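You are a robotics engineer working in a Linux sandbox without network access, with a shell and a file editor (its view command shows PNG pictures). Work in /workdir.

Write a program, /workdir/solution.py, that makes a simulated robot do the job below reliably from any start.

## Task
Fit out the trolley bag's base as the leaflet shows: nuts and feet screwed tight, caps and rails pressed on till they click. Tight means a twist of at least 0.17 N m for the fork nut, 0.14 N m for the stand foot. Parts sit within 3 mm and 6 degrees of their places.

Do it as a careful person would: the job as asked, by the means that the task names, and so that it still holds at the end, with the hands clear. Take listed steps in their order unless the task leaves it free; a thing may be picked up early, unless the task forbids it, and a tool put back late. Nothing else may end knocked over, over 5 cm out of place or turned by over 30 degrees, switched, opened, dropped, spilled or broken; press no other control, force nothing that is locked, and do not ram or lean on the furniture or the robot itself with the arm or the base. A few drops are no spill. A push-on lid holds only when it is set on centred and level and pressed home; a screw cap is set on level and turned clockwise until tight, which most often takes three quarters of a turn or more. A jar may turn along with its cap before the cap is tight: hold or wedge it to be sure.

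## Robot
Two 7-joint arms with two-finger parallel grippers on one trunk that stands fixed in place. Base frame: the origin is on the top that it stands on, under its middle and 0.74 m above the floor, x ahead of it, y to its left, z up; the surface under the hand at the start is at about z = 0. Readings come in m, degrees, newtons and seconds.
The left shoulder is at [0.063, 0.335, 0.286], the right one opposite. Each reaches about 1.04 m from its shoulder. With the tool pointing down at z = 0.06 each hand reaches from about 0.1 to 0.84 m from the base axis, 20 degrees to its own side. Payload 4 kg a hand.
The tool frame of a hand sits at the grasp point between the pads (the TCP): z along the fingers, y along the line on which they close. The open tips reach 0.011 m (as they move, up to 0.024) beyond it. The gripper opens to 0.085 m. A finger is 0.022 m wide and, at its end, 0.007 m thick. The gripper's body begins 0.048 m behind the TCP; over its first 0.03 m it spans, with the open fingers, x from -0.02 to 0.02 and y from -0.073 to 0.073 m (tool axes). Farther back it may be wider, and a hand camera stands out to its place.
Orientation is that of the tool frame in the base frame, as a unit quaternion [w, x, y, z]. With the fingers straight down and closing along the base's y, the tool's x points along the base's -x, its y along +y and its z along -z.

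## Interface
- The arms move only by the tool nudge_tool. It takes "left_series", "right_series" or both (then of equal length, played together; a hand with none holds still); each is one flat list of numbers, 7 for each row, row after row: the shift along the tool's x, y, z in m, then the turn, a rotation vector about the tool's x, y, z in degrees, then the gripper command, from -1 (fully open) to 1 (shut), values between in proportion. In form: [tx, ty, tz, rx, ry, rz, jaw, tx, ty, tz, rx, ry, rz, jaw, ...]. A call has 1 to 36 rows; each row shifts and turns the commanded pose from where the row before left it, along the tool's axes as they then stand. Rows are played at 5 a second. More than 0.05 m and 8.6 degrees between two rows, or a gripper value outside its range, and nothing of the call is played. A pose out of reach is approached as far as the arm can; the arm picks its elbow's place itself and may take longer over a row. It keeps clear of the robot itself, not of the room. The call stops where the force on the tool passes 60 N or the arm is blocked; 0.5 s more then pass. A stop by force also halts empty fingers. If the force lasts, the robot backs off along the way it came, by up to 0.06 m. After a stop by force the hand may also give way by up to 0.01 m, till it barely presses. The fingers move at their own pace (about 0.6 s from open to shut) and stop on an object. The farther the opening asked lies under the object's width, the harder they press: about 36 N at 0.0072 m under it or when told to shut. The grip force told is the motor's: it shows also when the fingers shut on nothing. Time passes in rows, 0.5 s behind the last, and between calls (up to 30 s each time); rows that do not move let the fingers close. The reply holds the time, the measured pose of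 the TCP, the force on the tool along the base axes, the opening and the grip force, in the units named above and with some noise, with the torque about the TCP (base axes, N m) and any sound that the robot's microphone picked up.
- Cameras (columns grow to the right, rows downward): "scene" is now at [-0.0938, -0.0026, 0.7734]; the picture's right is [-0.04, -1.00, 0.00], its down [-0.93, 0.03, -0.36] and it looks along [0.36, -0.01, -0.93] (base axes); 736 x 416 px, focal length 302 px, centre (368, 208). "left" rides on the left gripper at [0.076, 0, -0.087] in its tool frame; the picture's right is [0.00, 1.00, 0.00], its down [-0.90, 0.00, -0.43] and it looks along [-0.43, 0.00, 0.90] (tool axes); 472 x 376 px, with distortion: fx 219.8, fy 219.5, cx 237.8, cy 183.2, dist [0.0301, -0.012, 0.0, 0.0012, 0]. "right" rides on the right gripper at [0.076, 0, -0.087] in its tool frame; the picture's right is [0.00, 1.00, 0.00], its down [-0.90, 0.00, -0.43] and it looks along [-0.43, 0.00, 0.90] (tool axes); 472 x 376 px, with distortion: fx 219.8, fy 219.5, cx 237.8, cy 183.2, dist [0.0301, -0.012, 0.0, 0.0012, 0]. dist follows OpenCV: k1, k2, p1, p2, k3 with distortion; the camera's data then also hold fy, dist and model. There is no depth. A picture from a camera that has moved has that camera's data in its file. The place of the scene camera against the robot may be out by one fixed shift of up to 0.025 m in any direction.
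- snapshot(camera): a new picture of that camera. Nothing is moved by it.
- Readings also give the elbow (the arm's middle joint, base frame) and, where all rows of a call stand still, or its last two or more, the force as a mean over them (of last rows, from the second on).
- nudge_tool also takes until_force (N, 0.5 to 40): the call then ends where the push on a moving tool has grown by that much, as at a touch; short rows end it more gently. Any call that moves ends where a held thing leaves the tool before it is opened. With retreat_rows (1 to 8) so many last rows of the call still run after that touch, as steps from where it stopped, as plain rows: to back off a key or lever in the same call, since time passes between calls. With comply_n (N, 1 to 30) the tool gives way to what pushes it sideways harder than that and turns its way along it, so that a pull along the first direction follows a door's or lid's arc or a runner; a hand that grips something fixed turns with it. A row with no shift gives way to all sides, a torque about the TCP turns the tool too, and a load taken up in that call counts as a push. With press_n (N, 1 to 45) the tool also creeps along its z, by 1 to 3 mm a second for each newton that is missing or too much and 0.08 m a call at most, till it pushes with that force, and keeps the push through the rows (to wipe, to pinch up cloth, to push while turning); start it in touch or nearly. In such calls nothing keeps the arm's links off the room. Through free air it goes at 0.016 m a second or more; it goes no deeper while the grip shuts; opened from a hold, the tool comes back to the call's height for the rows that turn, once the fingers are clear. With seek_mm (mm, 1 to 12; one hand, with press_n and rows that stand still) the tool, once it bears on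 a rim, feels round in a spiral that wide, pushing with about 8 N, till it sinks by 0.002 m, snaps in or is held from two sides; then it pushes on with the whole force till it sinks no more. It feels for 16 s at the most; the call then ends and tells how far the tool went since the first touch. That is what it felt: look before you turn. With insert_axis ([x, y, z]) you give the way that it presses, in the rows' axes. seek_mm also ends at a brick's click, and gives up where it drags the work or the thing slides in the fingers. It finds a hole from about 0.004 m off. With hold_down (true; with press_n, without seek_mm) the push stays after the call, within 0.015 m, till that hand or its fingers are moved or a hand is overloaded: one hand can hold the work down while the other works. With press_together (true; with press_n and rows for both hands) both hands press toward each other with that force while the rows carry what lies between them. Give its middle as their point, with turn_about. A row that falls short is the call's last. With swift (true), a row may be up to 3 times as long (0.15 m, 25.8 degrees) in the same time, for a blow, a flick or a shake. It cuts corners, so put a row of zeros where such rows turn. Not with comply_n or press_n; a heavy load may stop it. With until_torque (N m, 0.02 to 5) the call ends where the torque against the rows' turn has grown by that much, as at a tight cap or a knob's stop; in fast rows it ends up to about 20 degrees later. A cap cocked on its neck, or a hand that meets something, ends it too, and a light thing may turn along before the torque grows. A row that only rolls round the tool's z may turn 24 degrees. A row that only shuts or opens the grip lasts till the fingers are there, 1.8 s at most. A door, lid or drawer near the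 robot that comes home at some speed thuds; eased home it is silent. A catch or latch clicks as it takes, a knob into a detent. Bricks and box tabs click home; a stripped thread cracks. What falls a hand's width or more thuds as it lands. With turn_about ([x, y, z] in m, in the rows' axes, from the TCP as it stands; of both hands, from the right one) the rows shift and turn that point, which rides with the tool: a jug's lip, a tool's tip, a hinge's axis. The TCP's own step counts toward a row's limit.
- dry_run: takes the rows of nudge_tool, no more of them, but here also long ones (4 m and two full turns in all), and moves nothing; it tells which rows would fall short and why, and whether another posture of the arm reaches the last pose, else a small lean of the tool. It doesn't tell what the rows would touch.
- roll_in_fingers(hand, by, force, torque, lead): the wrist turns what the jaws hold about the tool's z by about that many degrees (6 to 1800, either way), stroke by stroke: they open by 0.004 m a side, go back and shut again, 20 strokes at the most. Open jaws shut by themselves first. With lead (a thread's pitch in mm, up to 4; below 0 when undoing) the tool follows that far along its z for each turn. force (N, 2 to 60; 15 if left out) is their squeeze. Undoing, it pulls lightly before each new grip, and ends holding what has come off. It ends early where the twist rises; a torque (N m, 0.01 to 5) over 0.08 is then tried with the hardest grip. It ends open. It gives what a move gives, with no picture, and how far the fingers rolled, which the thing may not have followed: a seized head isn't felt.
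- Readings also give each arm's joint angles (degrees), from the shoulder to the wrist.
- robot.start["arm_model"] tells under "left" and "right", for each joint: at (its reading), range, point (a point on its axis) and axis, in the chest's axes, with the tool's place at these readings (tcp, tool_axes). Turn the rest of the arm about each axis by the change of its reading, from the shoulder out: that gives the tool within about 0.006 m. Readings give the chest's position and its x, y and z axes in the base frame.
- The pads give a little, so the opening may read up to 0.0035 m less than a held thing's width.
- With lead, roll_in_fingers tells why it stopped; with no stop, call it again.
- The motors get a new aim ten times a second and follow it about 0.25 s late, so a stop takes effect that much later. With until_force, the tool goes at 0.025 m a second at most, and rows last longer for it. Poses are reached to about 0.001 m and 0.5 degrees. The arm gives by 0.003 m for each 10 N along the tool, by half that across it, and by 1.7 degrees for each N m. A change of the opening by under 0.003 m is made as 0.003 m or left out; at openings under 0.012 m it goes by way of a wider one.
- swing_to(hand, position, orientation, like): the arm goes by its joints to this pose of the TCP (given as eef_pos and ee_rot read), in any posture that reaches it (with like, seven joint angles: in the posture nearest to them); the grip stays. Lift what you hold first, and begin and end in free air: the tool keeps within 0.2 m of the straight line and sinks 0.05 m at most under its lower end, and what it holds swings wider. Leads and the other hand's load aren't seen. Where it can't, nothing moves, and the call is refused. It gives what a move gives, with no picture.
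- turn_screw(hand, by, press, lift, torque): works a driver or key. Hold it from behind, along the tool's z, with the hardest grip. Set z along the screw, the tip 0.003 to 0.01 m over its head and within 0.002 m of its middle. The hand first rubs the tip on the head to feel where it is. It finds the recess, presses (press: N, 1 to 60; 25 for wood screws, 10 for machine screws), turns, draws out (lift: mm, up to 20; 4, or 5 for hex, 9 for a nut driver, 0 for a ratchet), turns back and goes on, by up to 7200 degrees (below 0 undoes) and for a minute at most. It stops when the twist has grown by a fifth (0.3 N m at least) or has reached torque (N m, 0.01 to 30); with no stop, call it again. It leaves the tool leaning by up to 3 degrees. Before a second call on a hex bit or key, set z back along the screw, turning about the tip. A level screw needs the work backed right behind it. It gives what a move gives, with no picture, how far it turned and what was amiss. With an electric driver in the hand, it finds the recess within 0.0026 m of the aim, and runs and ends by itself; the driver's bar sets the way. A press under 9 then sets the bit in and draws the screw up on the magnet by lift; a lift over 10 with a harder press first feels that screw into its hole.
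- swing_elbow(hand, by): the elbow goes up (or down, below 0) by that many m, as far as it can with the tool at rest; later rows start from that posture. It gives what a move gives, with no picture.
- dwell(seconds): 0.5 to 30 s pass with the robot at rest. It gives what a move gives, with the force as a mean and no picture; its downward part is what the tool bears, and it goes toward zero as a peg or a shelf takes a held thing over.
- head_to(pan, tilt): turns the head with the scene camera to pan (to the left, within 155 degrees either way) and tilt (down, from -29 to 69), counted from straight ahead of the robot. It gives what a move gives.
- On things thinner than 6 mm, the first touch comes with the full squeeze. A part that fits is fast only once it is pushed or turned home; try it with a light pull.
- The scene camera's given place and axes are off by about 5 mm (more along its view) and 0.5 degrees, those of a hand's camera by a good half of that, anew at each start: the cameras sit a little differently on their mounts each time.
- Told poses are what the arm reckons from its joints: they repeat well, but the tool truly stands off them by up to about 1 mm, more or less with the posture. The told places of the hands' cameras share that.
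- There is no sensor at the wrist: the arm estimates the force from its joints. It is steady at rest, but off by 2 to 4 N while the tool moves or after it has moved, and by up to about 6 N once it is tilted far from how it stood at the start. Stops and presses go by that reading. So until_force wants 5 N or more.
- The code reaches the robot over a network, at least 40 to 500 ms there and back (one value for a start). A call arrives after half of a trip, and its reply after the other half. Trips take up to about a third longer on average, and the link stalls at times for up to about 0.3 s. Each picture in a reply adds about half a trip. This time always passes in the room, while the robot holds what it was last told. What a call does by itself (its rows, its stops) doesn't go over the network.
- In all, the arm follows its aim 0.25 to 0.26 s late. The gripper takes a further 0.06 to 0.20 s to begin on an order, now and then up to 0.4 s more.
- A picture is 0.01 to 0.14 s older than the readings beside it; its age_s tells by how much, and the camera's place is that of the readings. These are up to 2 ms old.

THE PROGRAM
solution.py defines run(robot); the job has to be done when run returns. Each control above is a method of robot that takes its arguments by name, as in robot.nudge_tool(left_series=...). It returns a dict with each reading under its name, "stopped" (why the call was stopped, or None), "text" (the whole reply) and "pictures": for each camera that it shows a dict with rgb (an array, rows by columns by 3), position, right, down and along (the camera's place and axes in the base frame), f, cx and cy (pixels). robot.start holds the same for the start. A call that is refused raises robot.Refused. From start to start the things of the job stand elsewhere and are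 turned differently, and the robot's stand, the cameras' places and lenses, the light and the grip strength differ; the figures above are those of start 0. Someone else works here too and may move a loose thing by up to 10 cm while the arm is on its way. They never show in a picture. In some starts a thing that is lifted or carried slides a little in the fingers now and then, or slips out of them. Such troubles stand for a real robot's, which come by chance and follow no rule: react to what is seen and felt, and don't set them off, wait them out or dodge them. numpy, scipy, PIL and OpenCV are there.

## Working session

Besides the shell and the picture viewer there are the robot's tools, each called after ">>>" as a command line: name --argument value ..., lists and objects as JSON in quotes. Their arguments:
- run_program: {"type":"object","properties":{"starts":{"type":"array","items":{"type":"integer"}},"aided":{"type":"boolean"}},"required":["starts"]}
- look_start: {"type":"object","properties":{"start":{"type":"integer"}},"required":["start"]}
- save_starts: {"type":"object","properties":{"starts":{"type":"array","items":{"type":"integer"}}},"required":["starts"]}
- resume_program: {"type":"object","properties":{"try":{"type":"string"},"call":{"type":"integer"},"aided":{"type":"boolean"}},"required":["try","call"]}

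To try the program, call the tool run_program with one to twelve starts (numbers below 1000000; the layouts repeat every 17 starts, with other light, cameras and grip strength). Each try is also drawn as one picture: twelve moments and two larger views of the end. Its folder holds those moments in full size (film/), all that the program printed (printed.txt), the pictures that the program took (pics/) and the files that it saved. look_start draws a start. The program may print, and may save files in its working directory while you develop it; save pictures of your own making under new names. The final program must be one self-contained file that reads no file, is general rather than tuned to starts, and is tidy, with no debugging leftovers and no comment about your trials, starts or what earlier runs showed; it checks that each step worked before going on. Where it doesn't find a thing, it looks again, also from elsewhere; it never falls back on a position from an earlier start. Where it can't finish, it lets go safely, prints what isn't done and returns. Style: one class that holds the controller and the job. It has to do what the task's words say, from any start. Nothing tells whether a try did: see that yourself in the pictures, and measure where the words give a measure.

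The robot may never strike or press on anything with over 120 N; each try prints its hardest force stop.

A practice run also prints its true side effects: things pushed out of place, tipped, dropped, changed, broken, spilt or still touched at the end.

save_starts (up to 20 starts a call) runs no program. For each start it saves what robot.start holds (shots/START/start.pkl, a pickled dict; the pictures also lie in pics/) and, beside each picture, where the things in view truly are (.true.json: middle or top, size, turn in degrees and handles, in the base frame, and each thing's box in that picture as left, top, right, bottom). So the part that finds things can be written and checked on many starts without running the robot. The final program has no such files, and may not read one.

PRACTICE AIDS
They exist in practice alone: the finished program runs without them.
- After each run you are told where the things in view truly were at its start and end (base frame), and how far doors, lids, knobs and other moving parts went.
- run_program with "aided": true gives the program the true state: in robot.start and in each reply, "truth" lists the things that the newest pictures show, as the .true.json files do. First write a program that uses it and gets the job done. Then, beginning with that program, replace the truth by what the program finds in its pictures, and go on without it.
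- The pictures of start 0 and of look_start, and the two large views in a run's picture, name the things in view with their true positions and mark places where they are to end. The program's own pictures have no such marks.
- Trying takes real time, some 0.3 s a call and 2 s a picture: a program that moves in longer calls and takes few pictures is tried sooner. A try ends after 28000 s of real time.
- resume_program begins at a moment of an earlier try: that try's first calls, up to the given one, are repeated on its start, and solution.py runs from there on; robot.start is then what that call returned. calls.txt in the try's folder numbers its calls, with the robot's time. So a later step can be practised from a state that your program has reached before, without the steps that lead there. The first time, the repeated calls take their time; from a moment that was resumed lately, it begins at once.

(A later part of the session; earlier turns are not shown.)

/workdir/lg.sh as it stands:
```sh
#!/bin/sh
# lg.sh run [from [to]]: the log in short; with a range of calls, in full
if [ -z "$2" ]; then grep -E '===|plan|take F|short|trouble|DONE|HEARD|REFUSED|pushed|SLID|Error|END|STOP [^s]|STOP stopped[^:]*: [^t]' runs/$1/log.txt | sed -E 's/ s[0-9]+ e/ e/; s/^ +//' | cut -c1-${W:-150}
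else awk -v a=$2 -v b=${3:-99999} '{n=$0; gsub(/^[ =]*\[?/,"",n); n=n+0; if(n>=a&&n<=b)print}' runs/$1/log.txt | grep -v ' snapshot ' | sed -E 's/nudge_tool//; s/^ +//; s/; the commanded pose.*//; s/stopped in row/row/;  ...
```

```bash
cd /workdir && cat src/f_*.py
```

```text
# ---------------------------------------------------------------- telling parts from the bench

SURFACES = np.array([(81, 109, 95), (180, 151, 112), (203, 66, 83)], np.float32)  # mat, wood, pan
COARSE = 4
WALL = 0.5


def ramp(value, low, high):
    return np.clip((value - low) / (high - low), 0, 1)


def widened(mask, pixels):
    return cv2.dilate(mask.astype(np.uint8), cv2.getStructuringElement(cv2.MORPH_ELLIPSE, (2 * pixels + 1,) * 2)) > 0


def redness(view):
    red, green, blue = view.image.transpose(2, 0, 1)
    return ((red > 1.8 * green) & (blue > 0.85 * green)).astype(np.float32)


def spot_pan(view):
    """The pose of the red patch that has the pan's size, or None."""
    _, labels, stats, _ = cv2.connectedComponentsWithStats(redness(view).astype(np.uint8))
    for label in np.flatnonzero(stats[1:, cv2.CC_STAT_AREA] > 1000) + 1:
        points = on_level(view, np.argwhere(labels == label)[:, ::-1], PAN_TOP)[:, :2]
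        centre, sides, angle = cv2.minAreaRect(points.astype(np.float32))
        if np.abs(np.sort(sides) - (PAN.high - PAN.low)[:2]).sum() < 0.05:
            return shift(*centre, PAN_TOP) @ turn(Z, (angle + 90 * (sides[0] > sides[1]) + 90) % 180 - 90)
    return None


def levelled(pan):
    return shift(*pan[:2, 3], PAN_TOP) @ turn(Z, heading(pan[:3, 0]))


def draw(canvas, shape, pixels, chosen=None):
    """Fills the shape's pieces, given the pixels of all its corners; or only what the chosen corners span."""
    ends = np.cumsum([len(piece) for piece in shape.pieces[:-1]], dtype=int)
    for index in np.split(np.arange(len(pixels)), ends) if chosen is None else [chosen]:
        cv2.fillConvexPoly(canvas, cv2.convexHull((pixels[index] * 16).round().astype(np.int32)), 1, cv2.LINE_8, 4)
    return canvas


def silhouette(view, shape, pose):
    canvas, corners = np.zeros(view.image.shape[:2], np.uint8), carry(pose, shape.corners)
    if ((corners - view.pose[:3, 3]) @ view.pose[:3, 2]).max() > 0.02:
        draw(canvas, shape, project(view, corners))
    return canvas > 0


def imprint(size, kind, pixels, heights):
    """How plainly the part shows in each pixel: a shiny part's walls mirror the bench, so only its top is sure to."""
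    canvas = draw(np.zeros(size, np.float32), kind.shape, pixels)
    if kind.colours != "shiny":
        return canvas
    return draw(canvas * WALL, kind.shape, pixels, heights > heights.max() - 0.3 * np.ptp(heights))


def read_colours(view, pan):
    """Marks where the view is blocked, and how much each pixel differs from the bare bench."""
    height, width = view.image.shape[:2]
    grid = np.mgrid[:height // COARSE, :width // COARSE][::-1].reshape(2, -1).T * COARSE + (COARSE - 1) / 2
    eye, rays = view.pose[:3, 3], unit(rays_through(view, grid))

    def hit(shape, pose=pan):
        return first_hit(shape, carry(inverse(pose), eye), rays @ pose[:3, :3])

    def picture(mask):
        return cv2.resize(mask.reshape(height // COARSE, -1).astype(np.float32), (width, height)) > 0.3

    ground = carry(inverse(pan), on_level(view, grid, 0))[:, :2]
    blocked = ((ground < WORK_AREA.min(0)[:2]) | (ground > WORK_AREA.max(0)[:2])).any(1)
    for solid in ((BACKDROP, pan), *view.hands):
        blocked |= np.isfinite(hit(*solid))
    for start, end, radius in view.links:
        balls = np.linspace(start, end, 2 + int(np.linalg.norm(end - start) / 0.025)) - eye
        blocked |= ((balls ** 2).sum(1) - np.maximum(rays @ balls.T, 0) ** 2 < (radius - 0.007) ** 2).any(1)
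    view.blind = widened(picture(blocked), 3).astype(np.uint8)
    on_pan, on_holders = hit(PAN), hit(HOLDERS)
    view.busy = (widened(picture((on_holders < on_pan) | np.isfinite(hit(LETTERING))), 2)
                 | widened(silhouette(view, STUDS, pan), 3))
    surface = np.where(on_pan < on_holders, 2, np.isfinite(np.minimum(hit(BOARD), on_pan)).astype(int))
    smooth = cv2.GaussianBlur(view.image, (0, 0), 0.7)
    shown = ~blocked if (~blocked).sum() > 50 else np.ones(len(grid), bool)
    smooth /= np.median(sample(smooth, grid[shown]) / SURFACES[surface[shown]], axis=0).clip(0.2).astype(np.float32)
    near = [widened(picture(surface == k), 5) for k in range(3)]
    difference = np.full((height, width), 9, np.float32)
    palette = [(SURFACES[0], near[0], 0.4), (SURFACES[1], near[1], 0.5)]
    palette += [(SURFACES[2] + sheen, near[2], 0.25) for sheen in (-20, 0, 25)]
    palette += [(SURFACES[2] + share * (SURFACES[k] - SURFACES[2]), near[2] & near[k], 0.4)
                for k in (0, 1) for share in (0.25, 0.5, 0.75)]
    for colour, where, shade in palette:
        light = np.clip(smooth[where] @ colour / (colour @ colour), shade, 1.4)[:, None]
        off = np.linalg.norm(smooth[where] / light - colour, axis=1) / np.linalg.norm(colour)
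        difference[where] = np.minimum(difference[where], off)
    view.matter, view.tone = ramp(difference, 0.045, 0.105).astype(np.float32), smooth
    view.likeness = {kind.colours: likeness(view, kind.colours) for kind in KINDS}


def likeness(view, colours):
    """For each pixel, from -1 to 1, whether it may show a part of these colours."""
    red, green, blue = view.tone.transpose(2, 0, 1)
    yellow = ramp(1 - blue / (green + 8), 0.4, 0.55) * ramp(green / (red + 8), 0.5, 0.65)
    bright = (red + green + blue) / 3
    fitting = {"yellow": yellow, "shiny": (1 - yellow) * ramp(bright, 25, 75), "grey": (1 - yellow) * ramp(bright, 5, 45) * ramp(bright, 220, 160),
               "dark": (1 - yellow) * ramp(bright, 150, 80)}[colours]
    bare = 0.35 if colours == "shiny" else 1
    return (view.matter * (1.5 * fitting - 0.5) - bare * (1 - view.matter)).astype(np.float32)


def weigh(view, others):
    """Prepares the view's evidence for parts beyond those that are known."""
    taken = np.zeros(view.blind.shape, bool)
    for shape, pose in others:
        taken |= silhouette(view, shape, pose)
    view.trust = (np.where(view.busy, 0.3, 1) * (view.blind == 0) * ~widened(taken, 2)).astype(np.float32)
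    view.evidence = {colours: like * view.trust for colours, like in view.likeness.items()}


def ground_under(pan, points, inset=0.0):
    x, y = carry(inverse(pan), points)[:, :2].T
    inside = [(np.minimum(x - shape.low[0], shape.high[0] - x) > inset) & (np.minimum(y - shape.low[1], shape.high[1] - y) > inset)
              for shape in (PAN, BOARD)]
    return np.select(inside, (PAN_TOP, BOARD_TOP), 0)


def settled(kind, rest, pose, pan):
    """The pose let down on the bench on that rest. It tips over the board's edge where its middle lies beyond that,
    or nearly so if it was tipped before."""
    middle, down = carry(pose, kind.skin.mean(0)), pose[:3, :3] @ rest
    pose = pose_of(middle) @ aligning(down, -Z) @ pose_of(-middle) @ pose
    x, y = carry(inverse(pan), middle)[:2]
    edges = [(x - BOARD.high[0], Y), (BOARD.low[0] - x, -Y), (y - BOARD.high[1], -X), (BOARD.low[1] - y, X)]
    hinge, best = pan[:3, :3] @ max(edges, key=lambda edge: edge[0])[1], None
    points = carry(pose, kind.skin)
    inset = 3 * MM * (ground_under(pan, points, 3 * MM).max() == 0)
    across = np.ptp(ground_under(pan, points[points[:, 2] < points[:, 2].min() + 1.5 * MM], inset)) > 0
    middle = middle + np.cross(hinge, Z) * 0.25 * kind.shape.radius * (across and angle_between(down, -Z) > 3)
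    for angle in range(0, 56 if across else 1, 2):
        tipped = pose_of(middle) @ turn(hinge, angle) @ pose_of(-middle) @ pose
        points = carry(tipped, kind.skin)
        lift = (ground_under(pan, points, inset) - points[:, 2]).max()
        if best and lift > best[0] + 0.2 * MM:
            break
        if not best or lift < best[0] - 0.02 * MM:
            best = lift, moved(tipped, Z * lift)
    return best[1]


def straddles(pan, points, margin=0.0):
    """Whether the points lie over an edge of the board or the pan, or that near to one."""
    return np.ptp(ground_under(pan, np.vstack([points + margin * way for way in (X, -X, Y, -Y)]))) > 0


def stances(kind, rest):
    """The part on this rest at all headings, its middle over the origin."""
    base = aligning(rest, -Z)
    base[:3, 3] = -carry(base, kind.shape.middle)
    base[2, 3] -= carry(base, kind.shape.corners)[:, 2].min()
    poses = [turn(Z, yaw) @ base for yaw in range(0, 360, 15)]
    half = any(apart(poses[0] @ twin, poses[12])[1] < 5 for twin in kind.twins)
    return poses[:1] if kind.round and abs(rest[2]) == 1 else poses[:12] if half else poses


def screen(views, place, kinds, reach):
    """Slides each stance's shadow over the views' evidence near the place; yields the best scores and poses."""
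    cell = 2 * MM
    half, moves = 60, round(reach / cell)
    steps = np.arange(-half - moves, half + moves + 1) * cell
    plane = place + np.stack(np.meshgrid(steps, steps, 0), -1).reshape(-1, 3)
    flattened = []
    for view in views:
        pixels = project(view, plane).reshape(len(steps), -1, 2)
        inside = in_frame(view, pixels, 0)
        flattened.append({colours: sample(evidence, pixels) * inside for colours, evidence in view.evidence.items()})
    for kind in kinds:
        for rest in kind.rests:
            tried = []
            for stance in stances(kind, rest):
                corners, total = carry(stance, kind.shape.corners), 0
                for view, flat in zip(views, flattened):
                    eye = view.pose[:3, 3] - place
                    shadow = (eye + (corners - eye) * (eye[2] / np.maximum(eye[2] - corners[:, 2:], 0.01)))[:, :2]
                    shadow = np.clip(shadow / cell + half, 0, 2 * half)
                    (left, top), (right, bottom) = shadow.min(0).astype(int), shadow.max(0).astype(int) + 1
                    template = imprint((bottom - top, right - left), kind, shadow - (left, top), corners[:, 2])
                    total += cv2.matchTemplate(flat[kind.colours][top:bottom + 2 * moves, left:right + 2 * moves],
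                                               template, cv2.TM_CCORR)
                _, score, _, (x, y) = cv2.minMaxLoc(total)
                tried.append((score, moved(stance, place + np.array([x - moves, y - moves, 0]) * cell)))
            while tried:
                score, pose = max(tried, key=lambda entry: entry[0])
                yield score, kind, rest, pose
                tried = [entry for entry in tried if apart(entry[1], pose)[1] > (40 if kind.shape.radius < 0.02 else 130)]


def pixel_size(view, point):
    return np.linalg.norm(point - view.pose[:3, 3]) / view.focal[0]


def scored(fit, kind, views):
    """Adds how well the fitted part explains the views."""
    fit.kind, fit.area, fit.cover, corners = kind, 1e-9, 0, carry(fit.pose, kind.shape.corners)
    for view in views:
        plain, evidence = imprint(view.trust.shape, kind, project(view, corners), corners[:, 2]), view.evidence[kind.colours]
        fit.area += (plain * view.trust).sum()
        fit.cover += (evidence * np.where(evidence > 0, plain > 0, plain))[plain > 0].sum()
    fit.score = fit.cover * (0.7 + 0.5 * fit.share) + 12 * (fit.agreed - 0.4 * fit.length)
    return fit


def plausible(fit):
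    return fit.cover > max(0.15, 0.85 - fit.share) * fit.area and fit.share > 0.35 and fit.score > 60


def stands_out(fit, view):
    """Whether the fitted part's colours differ from those around it, as a patch of glare's don't."""
    inside = silhouette(view, fit.kind.shape, fit.pose)
    core, around = (mask & (view.trust > 0) for mask in (~widened(~inside, 1), widened(inside, 5) & ~widened(inside, 2)))
    if min(core.sum(), around.sum()) < 5:
        return True
    return np.abs(np.log((view.tone[core] + 10) / np.median(view.tone[around] + 10, axis=0))).max(1).mean() > 0.16


def examine(kind, pose, views, pan, others, rest=None, spreads=(10, 10, 1, 0.7, 0.7, 15), slack=0.008, rounds=2):
    """Fits a part near the pose; given a rest, it lies on the bench with that side down."""
    middle = carry(pose, kind.shape.middle)
    reach = np.clip(slack / min(pixel_size(view, middle) for view in views), 3, 14)
    for _ in range(rounds):
        if rest is not None:
            pose = settled(kind, rest, pose, pan)
        fit = refine(kind.shape, pose, views, (reach, max(2, reach / 2)), (pose, stiffness(spreads)), others)
        pose, reach = fit.pose, max(2, reach / 3)
    fit.rest, fit.cradle = rest, None
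    return scored(fit, kind, views)


def examine_cradle(kind, cradle, views, pan, others):
    """Fits a part that lies in this cradle, which gives it its height and its heading."""
    fit = examine(kind, pan @ cradle, views, pan, others, spreads=(3, 3, 0.01, 0.01, 0.01, 0.05), slack=0.005)
    fit.cradle = cradle
    return fit


def middle_of(part):
    return carry(part.pose, part.kind.shape.middle)


def turned_over(kind, pose, angle):
    """The pose with the part turned about its x, keeping about the same room."""
    middle = kind.skin.mean(0)
    return pose @ pose_of(middle) @ turn(X, angle) @ pose_of(-middle)


def same_lie(a, b):
    """Whether two fits show the same kind of part lying in the same way."""
    return (a.kind is b.kind and np.linalg.norm(middle_of(a) - middle_of(b)) < 3 * MM
            and np.einsum("ij,kij->k", a.pose[:3, :3], (b.pose @ b.kind.twins)[:, :3, :3]).max() > 2.9)


def identify(views, place, pan, others, kinds=KINDS, reach=0.036):
    """The fits of the parts that may lie near the place."""
    def best_first(fits):
        return sorted(fits, key=lambda fit: -fit.score)

    place = np.r_[place[:2], ground_under(pan, [place])]
    ranked = sorted(screen(views, place, kinds, reach), key=lambda entry: -entry[0])
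    rough = best_first(examine(kind, pose @ turn(np.cross(rest, X + Y + Z), tip), views, pan, others, rest, slack=kind.shape.radius / 6 + 0.002, rounds=1)
                       for score, kind, rest, pose in ranked[:30] if score > 0.55 * ranked[0][0] > 0
                       for tip in (0, 5)[:1 + (kind.shape.radius > 0.03 and straddles(pan, carry(pose, kind.skin)))])
    distinct = [fit for rank, fit in enumerate(rough) if not any(same_lie(fit, better) for better in rough[:rank])]
    fits = [examine(fit.kind, fit.pose, views, pan, others, fit.rest, slack=0.003) for fit in distinct[:8]]
    for fit in best_first(fits)[:2]:
        if fit.kind in LOOKALIKES:
            pose = turned_over(fit.kind, fit.pose, 180)
            rest = max(fit.kind.rests, key=lambda rest: -pose[2, :3] @ rest)
            fits.append(examine(fit.kind, pose, views, pan, others, rest, slack=0.003))
    for fit in fits:
        fit.score -= 0.04 * abs(fit.score) * (fit.rest @ fit.kind.rests[0] < 0.99)
    for kind, pose in CRADLES:
        if kind in kinds and np.linalg.norm(carry(pan @ pose, kind.shape.middle)[:2] - place[:2]) < reach + 0.01:
            fits.append(examine_cradle(kind, pose, views, pan, others))
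            fits[-1].score *= 1.5
    props = [(HOLDERS, pan), (STUDS, pan), *others]
    for fit in best_first(fits)[:3]:
        points = carry(fit.pose, fit.kind.skin)
        propped = (straddles(pan, points, 0.004) or any(gap_to(*prop, points, 0.004) < 0.004 for prop in props if prop[0] is not PAN)
                   or any(along_segment(a, b, points).min() < radius + 0.004 for a, b, radius in views[0].links))
        if propped and fit.share < 0.65 and fit.cradle is None:
            free = examine(fit.kind, fit.pose, views, pan, others, spreads=(5, 5, 4, 15, 15, 15), rounds=3)
            free.score -= 0.1 * abs(free.score) + 80
            points = carry(free.pose, free.kind.skin)
            if any(gap_to(*prop, points, 0.003) < 0.003 for prop in props + [(TABLE, pan), (BOARD, pan)]):
                fits.append(free)
    return fits


def visible(view, points, others):
    """Which of the points the view shows."""
    pixels = project(view, points)
    seen = in_frame(view, pixels) & (sample(view.blind, pixels) == 0)
    for shape, pose in others:
        eye = carry(inverse(pose), view.pose[:3, 3])
        seen &= first_hit(shape, eye, carry(inverse(pose), points) - eye) > 0.995
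    return seen


def blobs(view, pan):
    """The places where the view shows matter that no known part explains, the largest first."""
    mask = cv2.morphologyEx((view.matter * view.trust > 0.5).astype(np.uint8), cv2.MORPH_OPEN, np.ones((3, 3), np.uint8))
    depth = cv2.distanceTransform(mask, cv2.DIST_L2, 3)
    count, labels = cv2.connectedComponents(mask)
    inland = ~widened(np.pad(view.blind[1:-1, 1:-1], 1, constant_values=1), 7)
    found = []
    for label in np.flatnonzero(np.bincount(labels[inland], minlength=count)[1:] >= 12) + 1:
        pixels = np.argwhere(labels == label)[:, ::-1]
        depths = depth[labels == label]
        core = pixels[depths.argmax()]
        level = ground_under(pan, on_level(view, core, PAN_TOP + 0.008))[0]
        if level < PAN_TOP:
            level = min(BOARD_TOP, ground_under(pan, on_level(view, core, BOARD_TOP + 0.01))[0])
        points = on_level(view, pixels, level + 0.012)
        size = pixel_size(view, points[depths.argmax()])
        near = points[np.linalg.norm(points - points[depths.argmax()], axis=1) < 0.045]
        if depths.max() * size > 3 * MM and len(near) * size ** 2 > 90 * MM ** 2:
            found.append((len(near) * size ** 2, near.mean(0)))
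    return [place for _, place in sorted(found, key=lambda entry: -entry[0])]


def righting(kind, rest, away):
    """How far the part may be tipped off this rest, onto its edge in that direction, and still surely fall back;
    and how high its middle must rise for it to tumble off the rest in any way but by rolling."""
    corners = kind.shape.corners - kind.skin.mean(0)
    height, rolls = (corners @ rest).max(), kind.round and abs(rest[2]) < 0.9
    footprint = corners[corners @ rest > height - 0.6 * MM]
    ways = [away, Z, -Z] if rolls else [away] + [side * axis for axis in (X, Y, Z) for side in (1, -1) if abs(axis @ rest) < 0.9]
    widths = (footprint @ unit(np.cross(np.cross(rest, ways), rest)).T).max(0)
    return max(0, math.degrees(math.atan2(widths[0], height)) - 7), math.hypot(widths[1:].min(), height)
```

```bash
cd /workdir && W=220 ./lg.sh 022_start42 355 430
```

```text
[355]   + stand foot[133 370  15]z-0.05 s848 e0.85 g1.3 true-est [-0.6  2.9  1.4] yaw-90.0 tilt93
[355] plan None
[355] SHOVE stand foot[133 370  15]z-0.05 s848 e0.85 g1.3 [-0. -1.  0.] 40.1175
356 t1250   l[ 97.6 432.6 175.2] l35 y0 w6.5 F[-2  0  0]
357 t1254 swing_to  l[173.2 463.6 148.6] l30 y-90 w6.5 F[-2 -1  1] dq58 off1
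359 t1256   l[172.4 413.  148.5] l30 y-90 w6.5 F[-1 -1  0]
360 t1258   l[172.9 413.7  75.9] l30 y-90 w6.5 F[-1 -1  1]
361 t1261  {'until_force': 6} l[145.6 413.2  28.9] l30 y-90 w6.5 F[-1  0  1]
362 t1264  {'until_force': 6} l[146.  365.4  28.9] l30 y-90 w6.5 F[-1  0  0]
363 t1265   l[146.2 370.   28.9] l30 y-90 w6.5 F[-1 -1  0]
364 t1266   l[146.2 369.9  28.9] l30 y-90 w6.5 F[-1 -1  1]
365 t1268   l[173.3 370.2  76.9] l30 y-90 w6.5 F[-1  0  0]
366 t1270   l[172.9 371.  149.1] l30 y-90 w6.5 F[-2 -1  0]
367 t1272   l[172.9 370.4 148.8] l30 y-90 w85.3 F[-2 -1  1]
[368]   + stand foot[128 335  16]z-0.05 s975 e0.56 g1.0 true-est [ 0.8 -1.2  0.5] yaw-100.0 tilt93
=== [368] t1272 cpu89 stand foot R try 3
[368] plan left stand foot[128 335  16]z-0.05 s975 e0.56 g1.0 cost15.4 lean42 w32 open44 rest [1.   0.   0.05]
369 t1277   l[172.8 370.4 148.8] l30 y-90 w44.5 F[-2 -1  1]
370 t1278 swing_to  l[193.6 371.4 148.2] l42 y-103 w44.5 F[-1  0  0] dq14 off0
372 t1281   l[182.1 322.3 149.3] l42 y-103 w44.5 F[ 0 -1  0]
373 t1282   l[182.2 322.9  70.2] l42 y-103 w44.5 F[-1  0  0]
[374] again left stand foot[128 335  16]z-0.05 s975 e0.56 g1.0 cost16.9 lean42 w32 open44 rest [1.   0.   0.05]
375 t1286   l[182.4 322.8  69.9] l42 y-103 w44.5 F[-1  0  0]
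376 t1290  {'until_force': 6} l[146.1 331.7  28.5] l42 y-103 w44.5 F[-1  0  1]
377 t1292   l[146.3 331.6  28.6] l42 y-103 w33.3 F[-1  0  1]
378 t1294   l[145.8 330.9 154.4] l42 y-103 w33.3 F[-1 -1 -1] H[18.2  0.5  2.5]t158
[378] take True
379 t1297 swing_to  l[284.7 110.4 153.6] l42 y-120 w33.3 F[ 0 -1  0] dq44 off1 H[13.2 -0.   3.3]t138
[380]   held share [0.24 0.18 0.14 0.14] 129.0617
[380]   held [0. 0. 0.] [0. 0. 0.] true-est [  6.6  -3.7 -11.3] yaw-101.0 tilt139
381 t1300   l[284.8 110.8 153.8] l42 y-120 w33.3 F[ 0 -1  0] H[13.4  0.4  3.4]t139
382 t1302   l[285.6 111.1  93.3] l43 y-120 w33.3 F[0 0 9] H[12.4  0.2  3.7]t137
383 t1304  {'until_force': 6} l[284.3 111.2  64.8] l42 y-120 w33.3 F[-1  0  2] H[ 0.9  0.3 -2.7]t93 STOP row 6: touch
384 t1305   l[284.3 111.2  64.7] l42 y-120 w47.6 F[-1  0  1]
385 t1307   l[316.8  93.4 105.4] l42 y-120 w47.6 F[-1  0  0]
=== [385] t1307 cpu94 stand foot R try 4
[386]   + skid rail[344 -16  45]z1.00 s241 e0.67 g3.0 true-est [ 94.7 415.5 -27.5] yaw-89.0 tilt0
[386]   + stand foot[223 209  68]z1.00 s279 e0.88 g2.8 true-est [ 1.9 -0.2  0. ] yaw150.0 tilt0
[386]   + skid rail[326 199  46]z1.00 s171 e0.60 g2.9 true-est [112.8 199.5 -27.5] yaw-89.0 tilt0
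[386]   + handle cap[ 324 -191   17]z-0.00 s85 e0.70 g3.0 true-est [-291.1  -18.   -10. ] yaw109.0 tilt0
387 t1312   l[316.7  92.9 147.4] l42 y-120 w47.6 F[0 0 1]
388 t1313   l[316.6  92.9 147.1] l42 y-120 w85.3 F[ 0 -1  1]
389 t1316 swing_to  l[275.1  90.2 218.5] l0 y-90 w85.3 F[-1  1  0] dq41 off0
[390]   - stand foot[270 119  53]z-0.05 s362 e0.84 ginf
[390]   - skid rail[344 -16  45]z1.00 s241 e0.67 g3.0
[390]   - stand foot[223 209  68]z1.00 s279 e0.88 g2.8
[390]   - skid rail[326 199  46]z1.00 s171 e0.60 g2.9
[390]   - handle cap[ 324 -191   17]z-0.00 s85 e0.70 g3.0
[390]   + stand foot[270 119  52]z-0.05 s1707 e0.80 g1.2 true-est [-0.3 -0.4  0.8] yaw-118.0 tilt93
[390]   + stand foot[224 210  68]z1.00 s732 e0.86 g1.4 true-est [ 0.8 -1.2  0.3] yaw150.0 tilt0
[390]   + stand foot[317 203  52]z-0.05 s642 e0.57 g1.3 true-est [-92.1   6.4  15.7] yaw150.0 tilt0
[390]   + handle cap[ 326 -185   16]z1.00 s240 e0.51 g1.8 true-est [-293.4  -23.9   -8.7] yaw109.0 tilt0
[390]   + handle cap[ 276 -204   17]z0.00 s139 e0.49 g1.9 true-est [-243.1   -4.9  -10.1] yaw109.0 tilt0
[390]   + handle cap[318 377  17]z0.00 s182 e0.78 g1.8 true-est [-285.  -586.4  -10.1] yaw109.0 tilt0
[390]   + skid rail[356 233  43]z0.94 s144 e0.57 g1.4 true-est [ 83.1 166.  -25.2] yaw-89.0 tilt0
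[390] plan right stand foot[224 210  68]z1.00 s732 e0.86 g1.4 cost3.4 lean0 w31 open47 rest None
391 t1322   r[ 270.2 -580.   329.5] l0 y150 w50.0 F[ 1  0 -2]
392 t1328 swing_to  l[270.4 580.4 330.1] l0 y30 w85.3 F[ 0 -1  0] dq89 off9
393 t1334 swing_to  r[274.5 209.9 150.6] l0 y0 w50.0 F[ 2 -1 -2] dq106 off2
[394]   - stand foot[317 203  52]z-0.05 s642 e0.57 g1.3
[394]   + stand foot[220 223  52]z-0.05 s346 e0.44 g0.9 true-est [  4.5 -13.6  15.6] yaw150.0 tilt0
395 t1339   r[224.6 209.3 150.2] l0 y-0 w50.0 F[ 2  1 -2]
[396]   + stand foot[308 215  56]z-0.16 s944 e0.45 g1.0 true-est [-82.9  -6.5  11.5] yaw150.0 tilt0
[396] again right stand foot[224 210  68]z1.00 s732 e0.86 g1.4 cost2.8 lean0 w31 open47 rest None
397 t1346   r[224.7 209.5 150.4] l0 y-0 w47.3 F[ 2  0 -2]
398 t1349  {'until_force': 6} r[224.1 210.5  95.5] l0 y-0 w47.3 F[ 0  1 -1]
399 t1351   r[224.2 210.8  95.9] l0 y0 w30.9 F[1 0 2]
400 t1352   r[223.6 209.9 183.9] l1 y0 w30.9 F[ 0  1 -8] H[0.9 0.7 0.2]t20
[400] take True
401 t1355 swing_to  r[174.5  56.6 200.9] l4 y-29 w34.3 F[-7 28 16] dq36 off2 H[ 8.1 -1.1 -1.2]t27
402 t1356   r[176.9  41.4 219.3] l2 y-29 w36.0 F[ 0  4 -6] H[10.  -2.7 -1.2]t32
403 t1358   r[178.9  39.2 272.4] l1 y-30 w36.0 F[ 0  1 -8] H[ 8.9 -3.4  0.9]t29
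404 t1360 swing_to  r[179.1  36.6 233.9] l1 y-30 w30.3 F[-1  0 -5] dq5 off2 H[13.8 -0.2  3.1]t31
405 t1361   r[179.5  38.2 183.5] l1 y-30 w30.3 F[ 3  0 -6] H[11.9  0.4  3.8]t20
[406]   held share [0.15 0.14 0.15 0.14 0.15 0.05] 200.5428
[406]   held [0. 0. 0.] [0. 0. 0.] true-est [ 6.4  9.1 -3.8] yaw157.0 tilt20
[406]   pan share 0.0866 324.9687
[407] trouble the pan isn't where it was
408 t1365 swing_to  r[348.4  53.1 183.6] l1 y-51 w30.3 F[-1  0 -4] dq18 off1 H[11.3  0.9  3.9]t15
[409]   held share [0.12 0.12 0.12 0.12] 198.5585
[409]   held [0. 0. 0.] [0. 0. 0.] true-est [ 9.5  6.3 -3.9] yaw136.0 tilt15
410 t1368   r[348.   52.7 184. ] l0 y-51 w30.3 F[ 0  0 -5] H[11.   0.8  4.3]t15
411 t1370   r[350.4  55.6 103. ] l1 y-51 w30.3 F[ 0  0 14] H[6.8 1.2 4.4]t5
412 t1371  {'until_force': 6} r[350.1  55.  104.4] l1 y-51 w30.3 F[1 1 0] H[7.4 0.9 4.9]t5 STOP row 2: touch
413 t1374   r[349.7  55.  104.5] l1 y-51 w43.2 F[ 1  0 -2]
414 t1375   r[348.7  52.9 158.3] l0 y-51 w43.2 F[ 0  0 -2]
=== [414] t1375 cpu109 stand foot R try 5
[414] plan right stand foot[351  55  40]z1.00 s0 e1.00 ginf cost0.7 lean0 w31 open47 rest [-0. -0. -1.]
415 t1382   r[348.7  52.9 157.8] l0 y-51 w50.0 F[ 0  0 -2]
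416 t1384 swing_to  r[358.3   5.4 146.2] l0 y-81 w50.0 F[ 2  0 -1] dq25 off0
[417]   - stand foot[270 118  53]z-0.04 s1766 e0.66 g1.2
[417]   - handle cap[ 326 -185   16]z1.00 s240 e0.51 g1.8
[417]   - handle cap[ 276 -204   17]z0.00 s139 e0.49 g1.9
[417]   - stand foot[351  55  40]z1.00 s0 e1.00 ginf
[417]   + stand foot[366  51  40]z1.00 s1561 e0.37 g1.0 true-est [-9.3  7.7 31.9] yaw137.0 tilt5
[417]   + grab handle[386 -42  25]z-1.00 s2681 e0.42 g1.0 true-est [   9.4 -321.7   -1.3] yaw101.0 tilt7
[417]   + grab handle[479   6  25]z-1.00 s4209 e0.47 g1.0 true-est [ -84.  -369.8   -1.5] yaw101.0 tilt7
[417]   + grab handle[468  94  26]z-0.98 s3316 e0.84 g1.1 true-est [ -73.1 -458.4   -2.3] yaw101.0 tilt7
[417] again right stand foot[366  51  40]z1.00 s1561 e0.37 g1.0 cost2.9 lean0 w31 open47 rest [-0. -0. -1.]
418 t1391   r[366.8  51.4 145.7] l0 y-89 w50.0 F[-1  1 -2]
419 t1392   r[366.4  51.5 122.6] l0 y-89 w50.0 F[ 1  2 -2]
[420]   - skid rail[356 233  43]z0.94 s144 e0.57 g1.4
[420]   - stand foot[366  51  40]z1.00 s1561 e0.37 g1.0
[420]   - grab handle[468  94  26]z-0.98 s3316 e0.84 g1.1
[420]   + grab handle[469  94  26]z-1.00 s6771 e0.48 g0.9 true-est [ -73.5 -457.8   -1.6] yaw101.0 tilt7
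[420] again None
[420] take False
=== [420] t1392 cpu125 stand foot R try 6
[420] plan right stand foot[308 215  56]z-0.16 s944 e0.45 g1.0 cost12.2 lean54 w31 open47 rest [-0. -0. -1.]
421 t1404   r[367.1  50.8 146.8] l0 y-89 w50.0 F[ 1  1 -1]
422 t1405   r[367.   50.8 146.3] l0 y-89 w50.0 F[ 1  2 -1]
423 t1410 swing_to  r[254.9 151.8 155.9] l54 y100 w50.0 F[-2  1  0] dq79 off2
[424]   - skid rail[439 414  17]z1.00 s3639 e0.84 g1.0
[424]   - skid rail[394 487  17]z1.00 s7959 e0.64 g0.9
[424]   - handle cap[318 377  17]z0.00 s182 e0.78 g1.8
[424]   - stand foot[220 223  52]z-0.05 s346 e0.44 g0.9
[424]   - stand foot[308 215  56]z-0.16 s944 e0.45 g1.0
[424]   - grab handle[469  94  26]z-1.00 s6771 e0.48 g0.9
[424]   + stand foot[457  78  24]z-0.04 s656 e0.57 g1.6 true-est [-100.3  -19.4   47.6] yaw137.0 tilt5
[424]   + stand foot[608 133  15]z-0.05 s496 e0.54 g2.1 true-est [-251.   -74.    56.6] yaw137.0 tilt5
[424]   + stand foot[659  41  15]z-0.05 s447 e0.48 g2.4 true-est [-302.    18.    56.6] yaw137.0 tilt5
[424]   + grab handle[654 -54  10]z-0.04 s511 e0.58 g2.5 true-est [-258.8 -309.7   13.7] yaw101.0 tilt7
[424] again None
[424] take False
=== [424] t1410 cpu133 stand foot R try 7
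[424] plan right stand foot[457  78  24]z-0.04 s656 e0.57 g1.6 cost13.1 lean18 w31 open43 rest [-0. -0. -1.]
425 t1420   r[255.  151.8 156. ] l54 y100 w50.0 F[-2  1  0]
426 t1424 swing_to  r[417.  120.8 147.9] l17 y-15 w50.0 F[0 1 0] dq70 off2
[427]   - stand foot[457  78  24]z-0.04 s656 e0.57 g1.6
[427]   - grab handle[654 -54  10]z-0.04 s511 e0.58 g2.5
[427]   + grab handle[471  93  27]z-1.00 s2223 e0.48 g1.1 true-est [ -76.4 -457.2   -3.2] yaw101.0 tilt7
[427]   + stand foot[ 324 -109   40]z1.00 s436 e0.44 g1.9 true-est [ 33.3 167.7  32.1] yaw137.0 tilt5
[427]   + skid rail[ 354 -123   17]z-1.00 s236 e0.42 g1.9 true-est [  9.4 451.    0.7] yaw-82.0 tilt0
[427]   + skid rail[464 125  18]z-0.00 s777 e0.56 g0.9 true-est [-101.3  203.     0.2] yaw-82.0 tilt0
[427] again None
[427] take False
=== [427] t1424 cpu140 stand foot R try 8
[428]   - handle cap[  32 -211    7]z1.00 s170 e0.84 g2.8
[428]   - stand foot[659  41  15]z-0.05 s447 e0.48 g2.4
[428]   - skid rail[ 354 -123   17]z-1.00 s236 e0.42 g1.9
[428]   + grab handle[  10 -214   26]z1.00 s384 e0.43 g2.8 true-est [ 385.3 -150.1   -1.6] yaw101.0 tilt7
[428]   + stand foot[676  55  15]z-0.05 s181 e0.59 g3.7 true-est [-319.     4.2   56.5] yaw137.0 tilt5
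[428]   + grab handle[597 -42  23]z0.99 s392 e0.57 g3.6 true-est [-201.7 -321.8    1.4] yaw101.0 tilt7
[428]   + stand foot[678 -35  16]z-0.05 s301 e0.67 g3.8 true-est [-321.1   93.9   56.5] yaw137.0 tilt5
[428]   + stand foot[750 -26  15]z-0.05 s150 e0.69 g3.9 true-est [-393.1   84.9   56.5] yaw137.0 tilt5
[428]   + stand foot[716  90  16]z-0.05 s143 e0.50 g3.9 true-est [-358.8  -30.6   56.5] yaw137.0 tilt5
[428]   + stand foot[335  55  40]z1.00 s201 e0.40 g3.0 true-est [22.1  4.3 32.2] yaw137.0 tilt5
[428]   + grab handle[571  22  26]z1.00 s359 e0.63 g3.4 true-est [-176.  -385.8   -1.6] yaw101.0 tilt7
[428]   + stand foot[-106  110   15]z-0.05 s292 e0.65 g2.6 true-est [  97.2 -314.4    0.5] yaw161.0 tilt93
[428]   + stand foot[668 -21  16]z-0.05 s102 e0.66 g3.6 true-est [-311.1   80.2   56.5] yaw137.0 tilt5
[428]   + stand foot[292  66  40]z1.00 s88 e0.41 g2.9 true-est [64.8 -6.7 32.2] yaw137.0 tilt5
[428]   + grab handle[561  -4  26]z1.00 s203 e0.57 g3.4 true-est [-165.6 -360.3   -1.6] yaw101.0 tilt7
[428]   + stand foot[404 -85  24]z-0.05 s110 e0.50 g3.2 true-est [-46.7 144.1  47.7] yaw137.0 tilt5
[428]   + skid rail[152 -55  46]z1.00 s232 e0.47 g2.6 true-est [211.4 383.2 -27.5] yaw-82.0 tilt0
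[428]   + grab handle[ 153 -123   54]z-1.00 s326 e0.52 g2.7 true-est [ 241.8 -241.   -29.8] yaw101.0 tilt7
[428]   + stand foot[483 -27  24]z-0.05 s67 e0.62 g3.2 true-est [-126.1   86.4   47.7] yaw137.0 tilt5
[428]   + skid rail[ 97 -73  45]z1.00 s285 e0.55 g2.6 true-est [266.2 401.3 -27.5] yaw-82.0 tilt0
[428]   + handle cap[231  12  45]z0.00 s104 e0.74 g2.7 true-est [-259.4 -199.1  -38.2] yaw96.0 tilt0
[428]   + stand foot[140 -74  53]z-0.05 s174 e0.60 g2.6 true-est [-148.9 -129.7  -36.5] yaw161.0 tilt93
429 t1440   r[416.8 121.8 147.6] l18 y-15 w85.3 F[1 1 0]
430 t1442   r[416.8 121.3 189.3] l17 y-15 w85.3 F[ 1  0 -2]
```

```bash
cd /workdir && cat dev/replay.py bad.py && cat dev/pp.py && python3 dev/pp.py 022_start42 368 371 374 380 386 390
```

```text
"""exec this: f=replay(run, n) gives a Dbg at state n whose robot answers from the tape."""
import sys,pickle,glob,json,os
src=''.join(open(f).read() for f in sorted(glob.glob('/workdir/src/[a-y]_*.py')))+open('/workdir/dev/dbg.py').read()
exec(compile(src,'core','exec'))
from PIL import Image
def tape(run):
    f=open(f'/workdir/runs/{run}/tape.pkl','rb'); out=[]
    try:
        while True: out.append(pickle.load(f))
    except Exception: return out
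class End(Exception): pass
class Tape:
    class Refused(Exception): pass
    def __init__(s,run,n,until=None):
        s.t=[e for e in tape(run) if e[0]>n or (e[0]==n and isinstance(e[3],str))]; s.until=until
        s.start={} if n else pickle.load(open(f'/workdir/runs/{run}/start.pkl','rb'))
    def __getattr__(s,name):
        def go(**k):
            if not s.t: raise End('tape ends')
            n,nm,kk,r=s.t.pop(0)
            if s.until and n>s.until: raise End(n)
            if nm!=name: raise End(f'diverged at {n}: {name} against {nm}')
            if isinstance(r,str): raise s.Refused(r)
            return {**r,'pictures':{c:{**p,'rgb':cv2.imdecode(p['rgb'],-1)} for c,p in r['pictures'].items()}}
        return go
def replay(run,n,until=None,cls=None):
    return (cls or Dbg)(Tape(run,n,until),f'/workdir/runs/{run}/state_{n}.pkl' if n else None,quiet=True)
def states(run): return sorted(int(f.split('_')[-1][:-4]) for f in glob.glob(f'/workdir/runs/{run}/state_*.pkl'))
def view_at(f,run,n,look=True,T=None):
    """The picture of call n as f would take it, with the readings of that moment."""
    T=T or tape(run)
    for m,nm,k,r in T:
        if m<n and not isinstance(r,str): f.state.update(r)
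        if m==n and not isinstance(r,str):
            old=f.robot; f.robot=Tape.__new__(Tape); f.robot.t=[(m,nm,k,r)]; f.robot.until=None; f.n=n-1
            v=(f.look if look else f.shoot)(k['camera']); f.robot=old; v.rgb=v.image.astype(np.uint8); return v
def overlay(v,items,scale=4,pad=12,size=None,gamma=0.7,others=(),frame=None):
    E=[seen_edges(s,p,v,others) for s,p in items]
    allp=np.vstack([project(v,carry(p,s.corners)) for s,p in (frame or items)])
    lo=np.maximum(allp.min(0)-pad,0).astype(int); hi=np.minimum(allp.max(0)+pad,v.image.shape[1::-1]).astype(int)
    if size: scale=size/max(hi-lo)
    crop=(255*(v.image[lo[1]:hi[1],lo[0]:hi[0]]/255.)**gamma).astype(np.uint8)
    im=cv2.resize(crop,None,fx=scale,fy=scale,interpolation=cv2.INTER_CUBIC)
    for k,e in enumerate(E):
        for q,o in zip(e.pixels,e.outline):
            a=(q-lo+0.5)*scale-0.5
            cv2.circle(im,tuple(np.round(a).astype(int)),1,[(0,255,0),(0,255,255),(255,255,0),(255,0,255)][k%4],-1)
    return im
def tile(ims,cols,out='/workdir/v/a.png'):
    w=max(i.shape[1] for i in ims);h=max(i.shape[0] for i in ims)
    M=np.zeros((h*((len(ims)+cols-1)//cols),w*cols,3),np.uint8)
    for k,i in enumerate(ims): M[(k//cols)*h:(k//cols)*h+i.shape[0],(k%cols)*w:(k%cols)*w+i.shape[1]]=i
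    Image.fromarray(M).save(out)
"""bad.py runprefix [kind]: one line for each attempt of slots that took more than one"""
import sys,glob,re,collections
for d in sorted(glob.glob(f'/workdir/runs/{sys.argv[1]}*'),key=lambda d:int(d.split('start')[1])):
    try: L=open(d+'/log.txt').read()
    except Exception: continue
    A=collections.OrderedDict()
    for blk in L.split('=== ')[1:]:
        m=re.match(r'\[(\d+)\] t(\d+) cpu\d+ (.*) try',blk); ev=[]
        for l in blk.split('\n')[1:]:
            if p:=re.search(r'plan (l|r)\w+ .*lean(\d+) .*rest (.*)',l): ev.append(p[1]+(p[2] if int(p[2])>3 else '')+('' if p[3]=='None' else ' stage'))
            elif 'plan None' in l: ev.append('noplan')
            elif 'take False' in l: ev.append('notake')
            elif p:=re.search(r'short (\S+)',l): ev.append(f's{float(p[1])*1000:.0f}')
            elif p:=re.search(r'trouble (.*)',l): ev.append('T:'+re.sub(r'^the \w+ \w+ ','',p[1])[:22])
            elif p:=re.search(r'confirm (\S+) (\S+)',l): ev.append('c'+(f'{float(p[1])*1000:.0f}' if p[1]!='None' else 'N')+('' if p[2]=='True' else '!fast'))
            elif 'SLID' in l: ev.append('slid')
            elif 'HEARD' in l: ev.append(l.split('HEARD: ')[1].split()[0].lower())
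            elif 'NOT DONE' in l: ev.append('NO')
            elif 'REFUSED' in l: ev.append('refused')
            elif 'Error' in l: ev.append(l[:60])
            elif re.search(r'STOP (?!the twist|stopped in row \d+ \(\w+ hand\): touch)',l): ev.append('STOP')
        A.setdefault(m[3],[]).append(f'[{m[1]}]'+' '.join(ev))
    out=[f'   {k}: '+' '.join(v) for k,v in A.items() if (len(sys.argv)>2 and sys.argv[2] in k) or (len(sys.argv)==2 and (re.search(r'T:|NO|notake|noplan|STOP|Error|thud|crack|refused',' '.join(v)) or len(re.findall(r' s-?\d',' '.join(v)))>1))]
    if out: print(d.split('/')[-1]); print('\n'.join(out))
"""pp.py run n n ...: the pictures of these calls (or the next ones), tiled into v/a.png"""
import sys,glob,cv2,numpy as np,pickle
def tape(run):
    f=open(f'/workdir/runs/{run}/tape.pkl','rb'); out=[]
    try:
        while True: out.append(pickle.load(f))
    except Exception: return out
ims=[]
for a in sys.argv[1:]:
    if '_' in a: run=a; T=[e for e in tape(run) if e[1]=='snapshot']; continue
    e=next(e for e in T if e[0]>=int(a)); im=cv2.imdecode(list(e[3]['pictures'].values())[0]['rgb'],-1)[...,::-1]; im=(255*(im/255)**.75).astype(np.uint8)
    if im.shape[1]>500: im=cv2.resize(im,None,fx=472/736,fy=472/736)
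    cv2.putText(im,f'{run[-7:]} {e[0]}',(4,14),0,.45,(0,255,255),1); ims.append(im)
cols=min(len(ims),3 if len(ims)!=4 else 2); M=np.zeros((376*((len(ims)+cols-1)//cols),472*cols,3),np.uint8)
for k,i in enumerate(ims): M[k//cols*376:k//cols*376+i.shape[0],k%cols*472:k%cols*472+i.shape[1]]=i
cv2.imwrite('/workdir/v/a.png',M)
```

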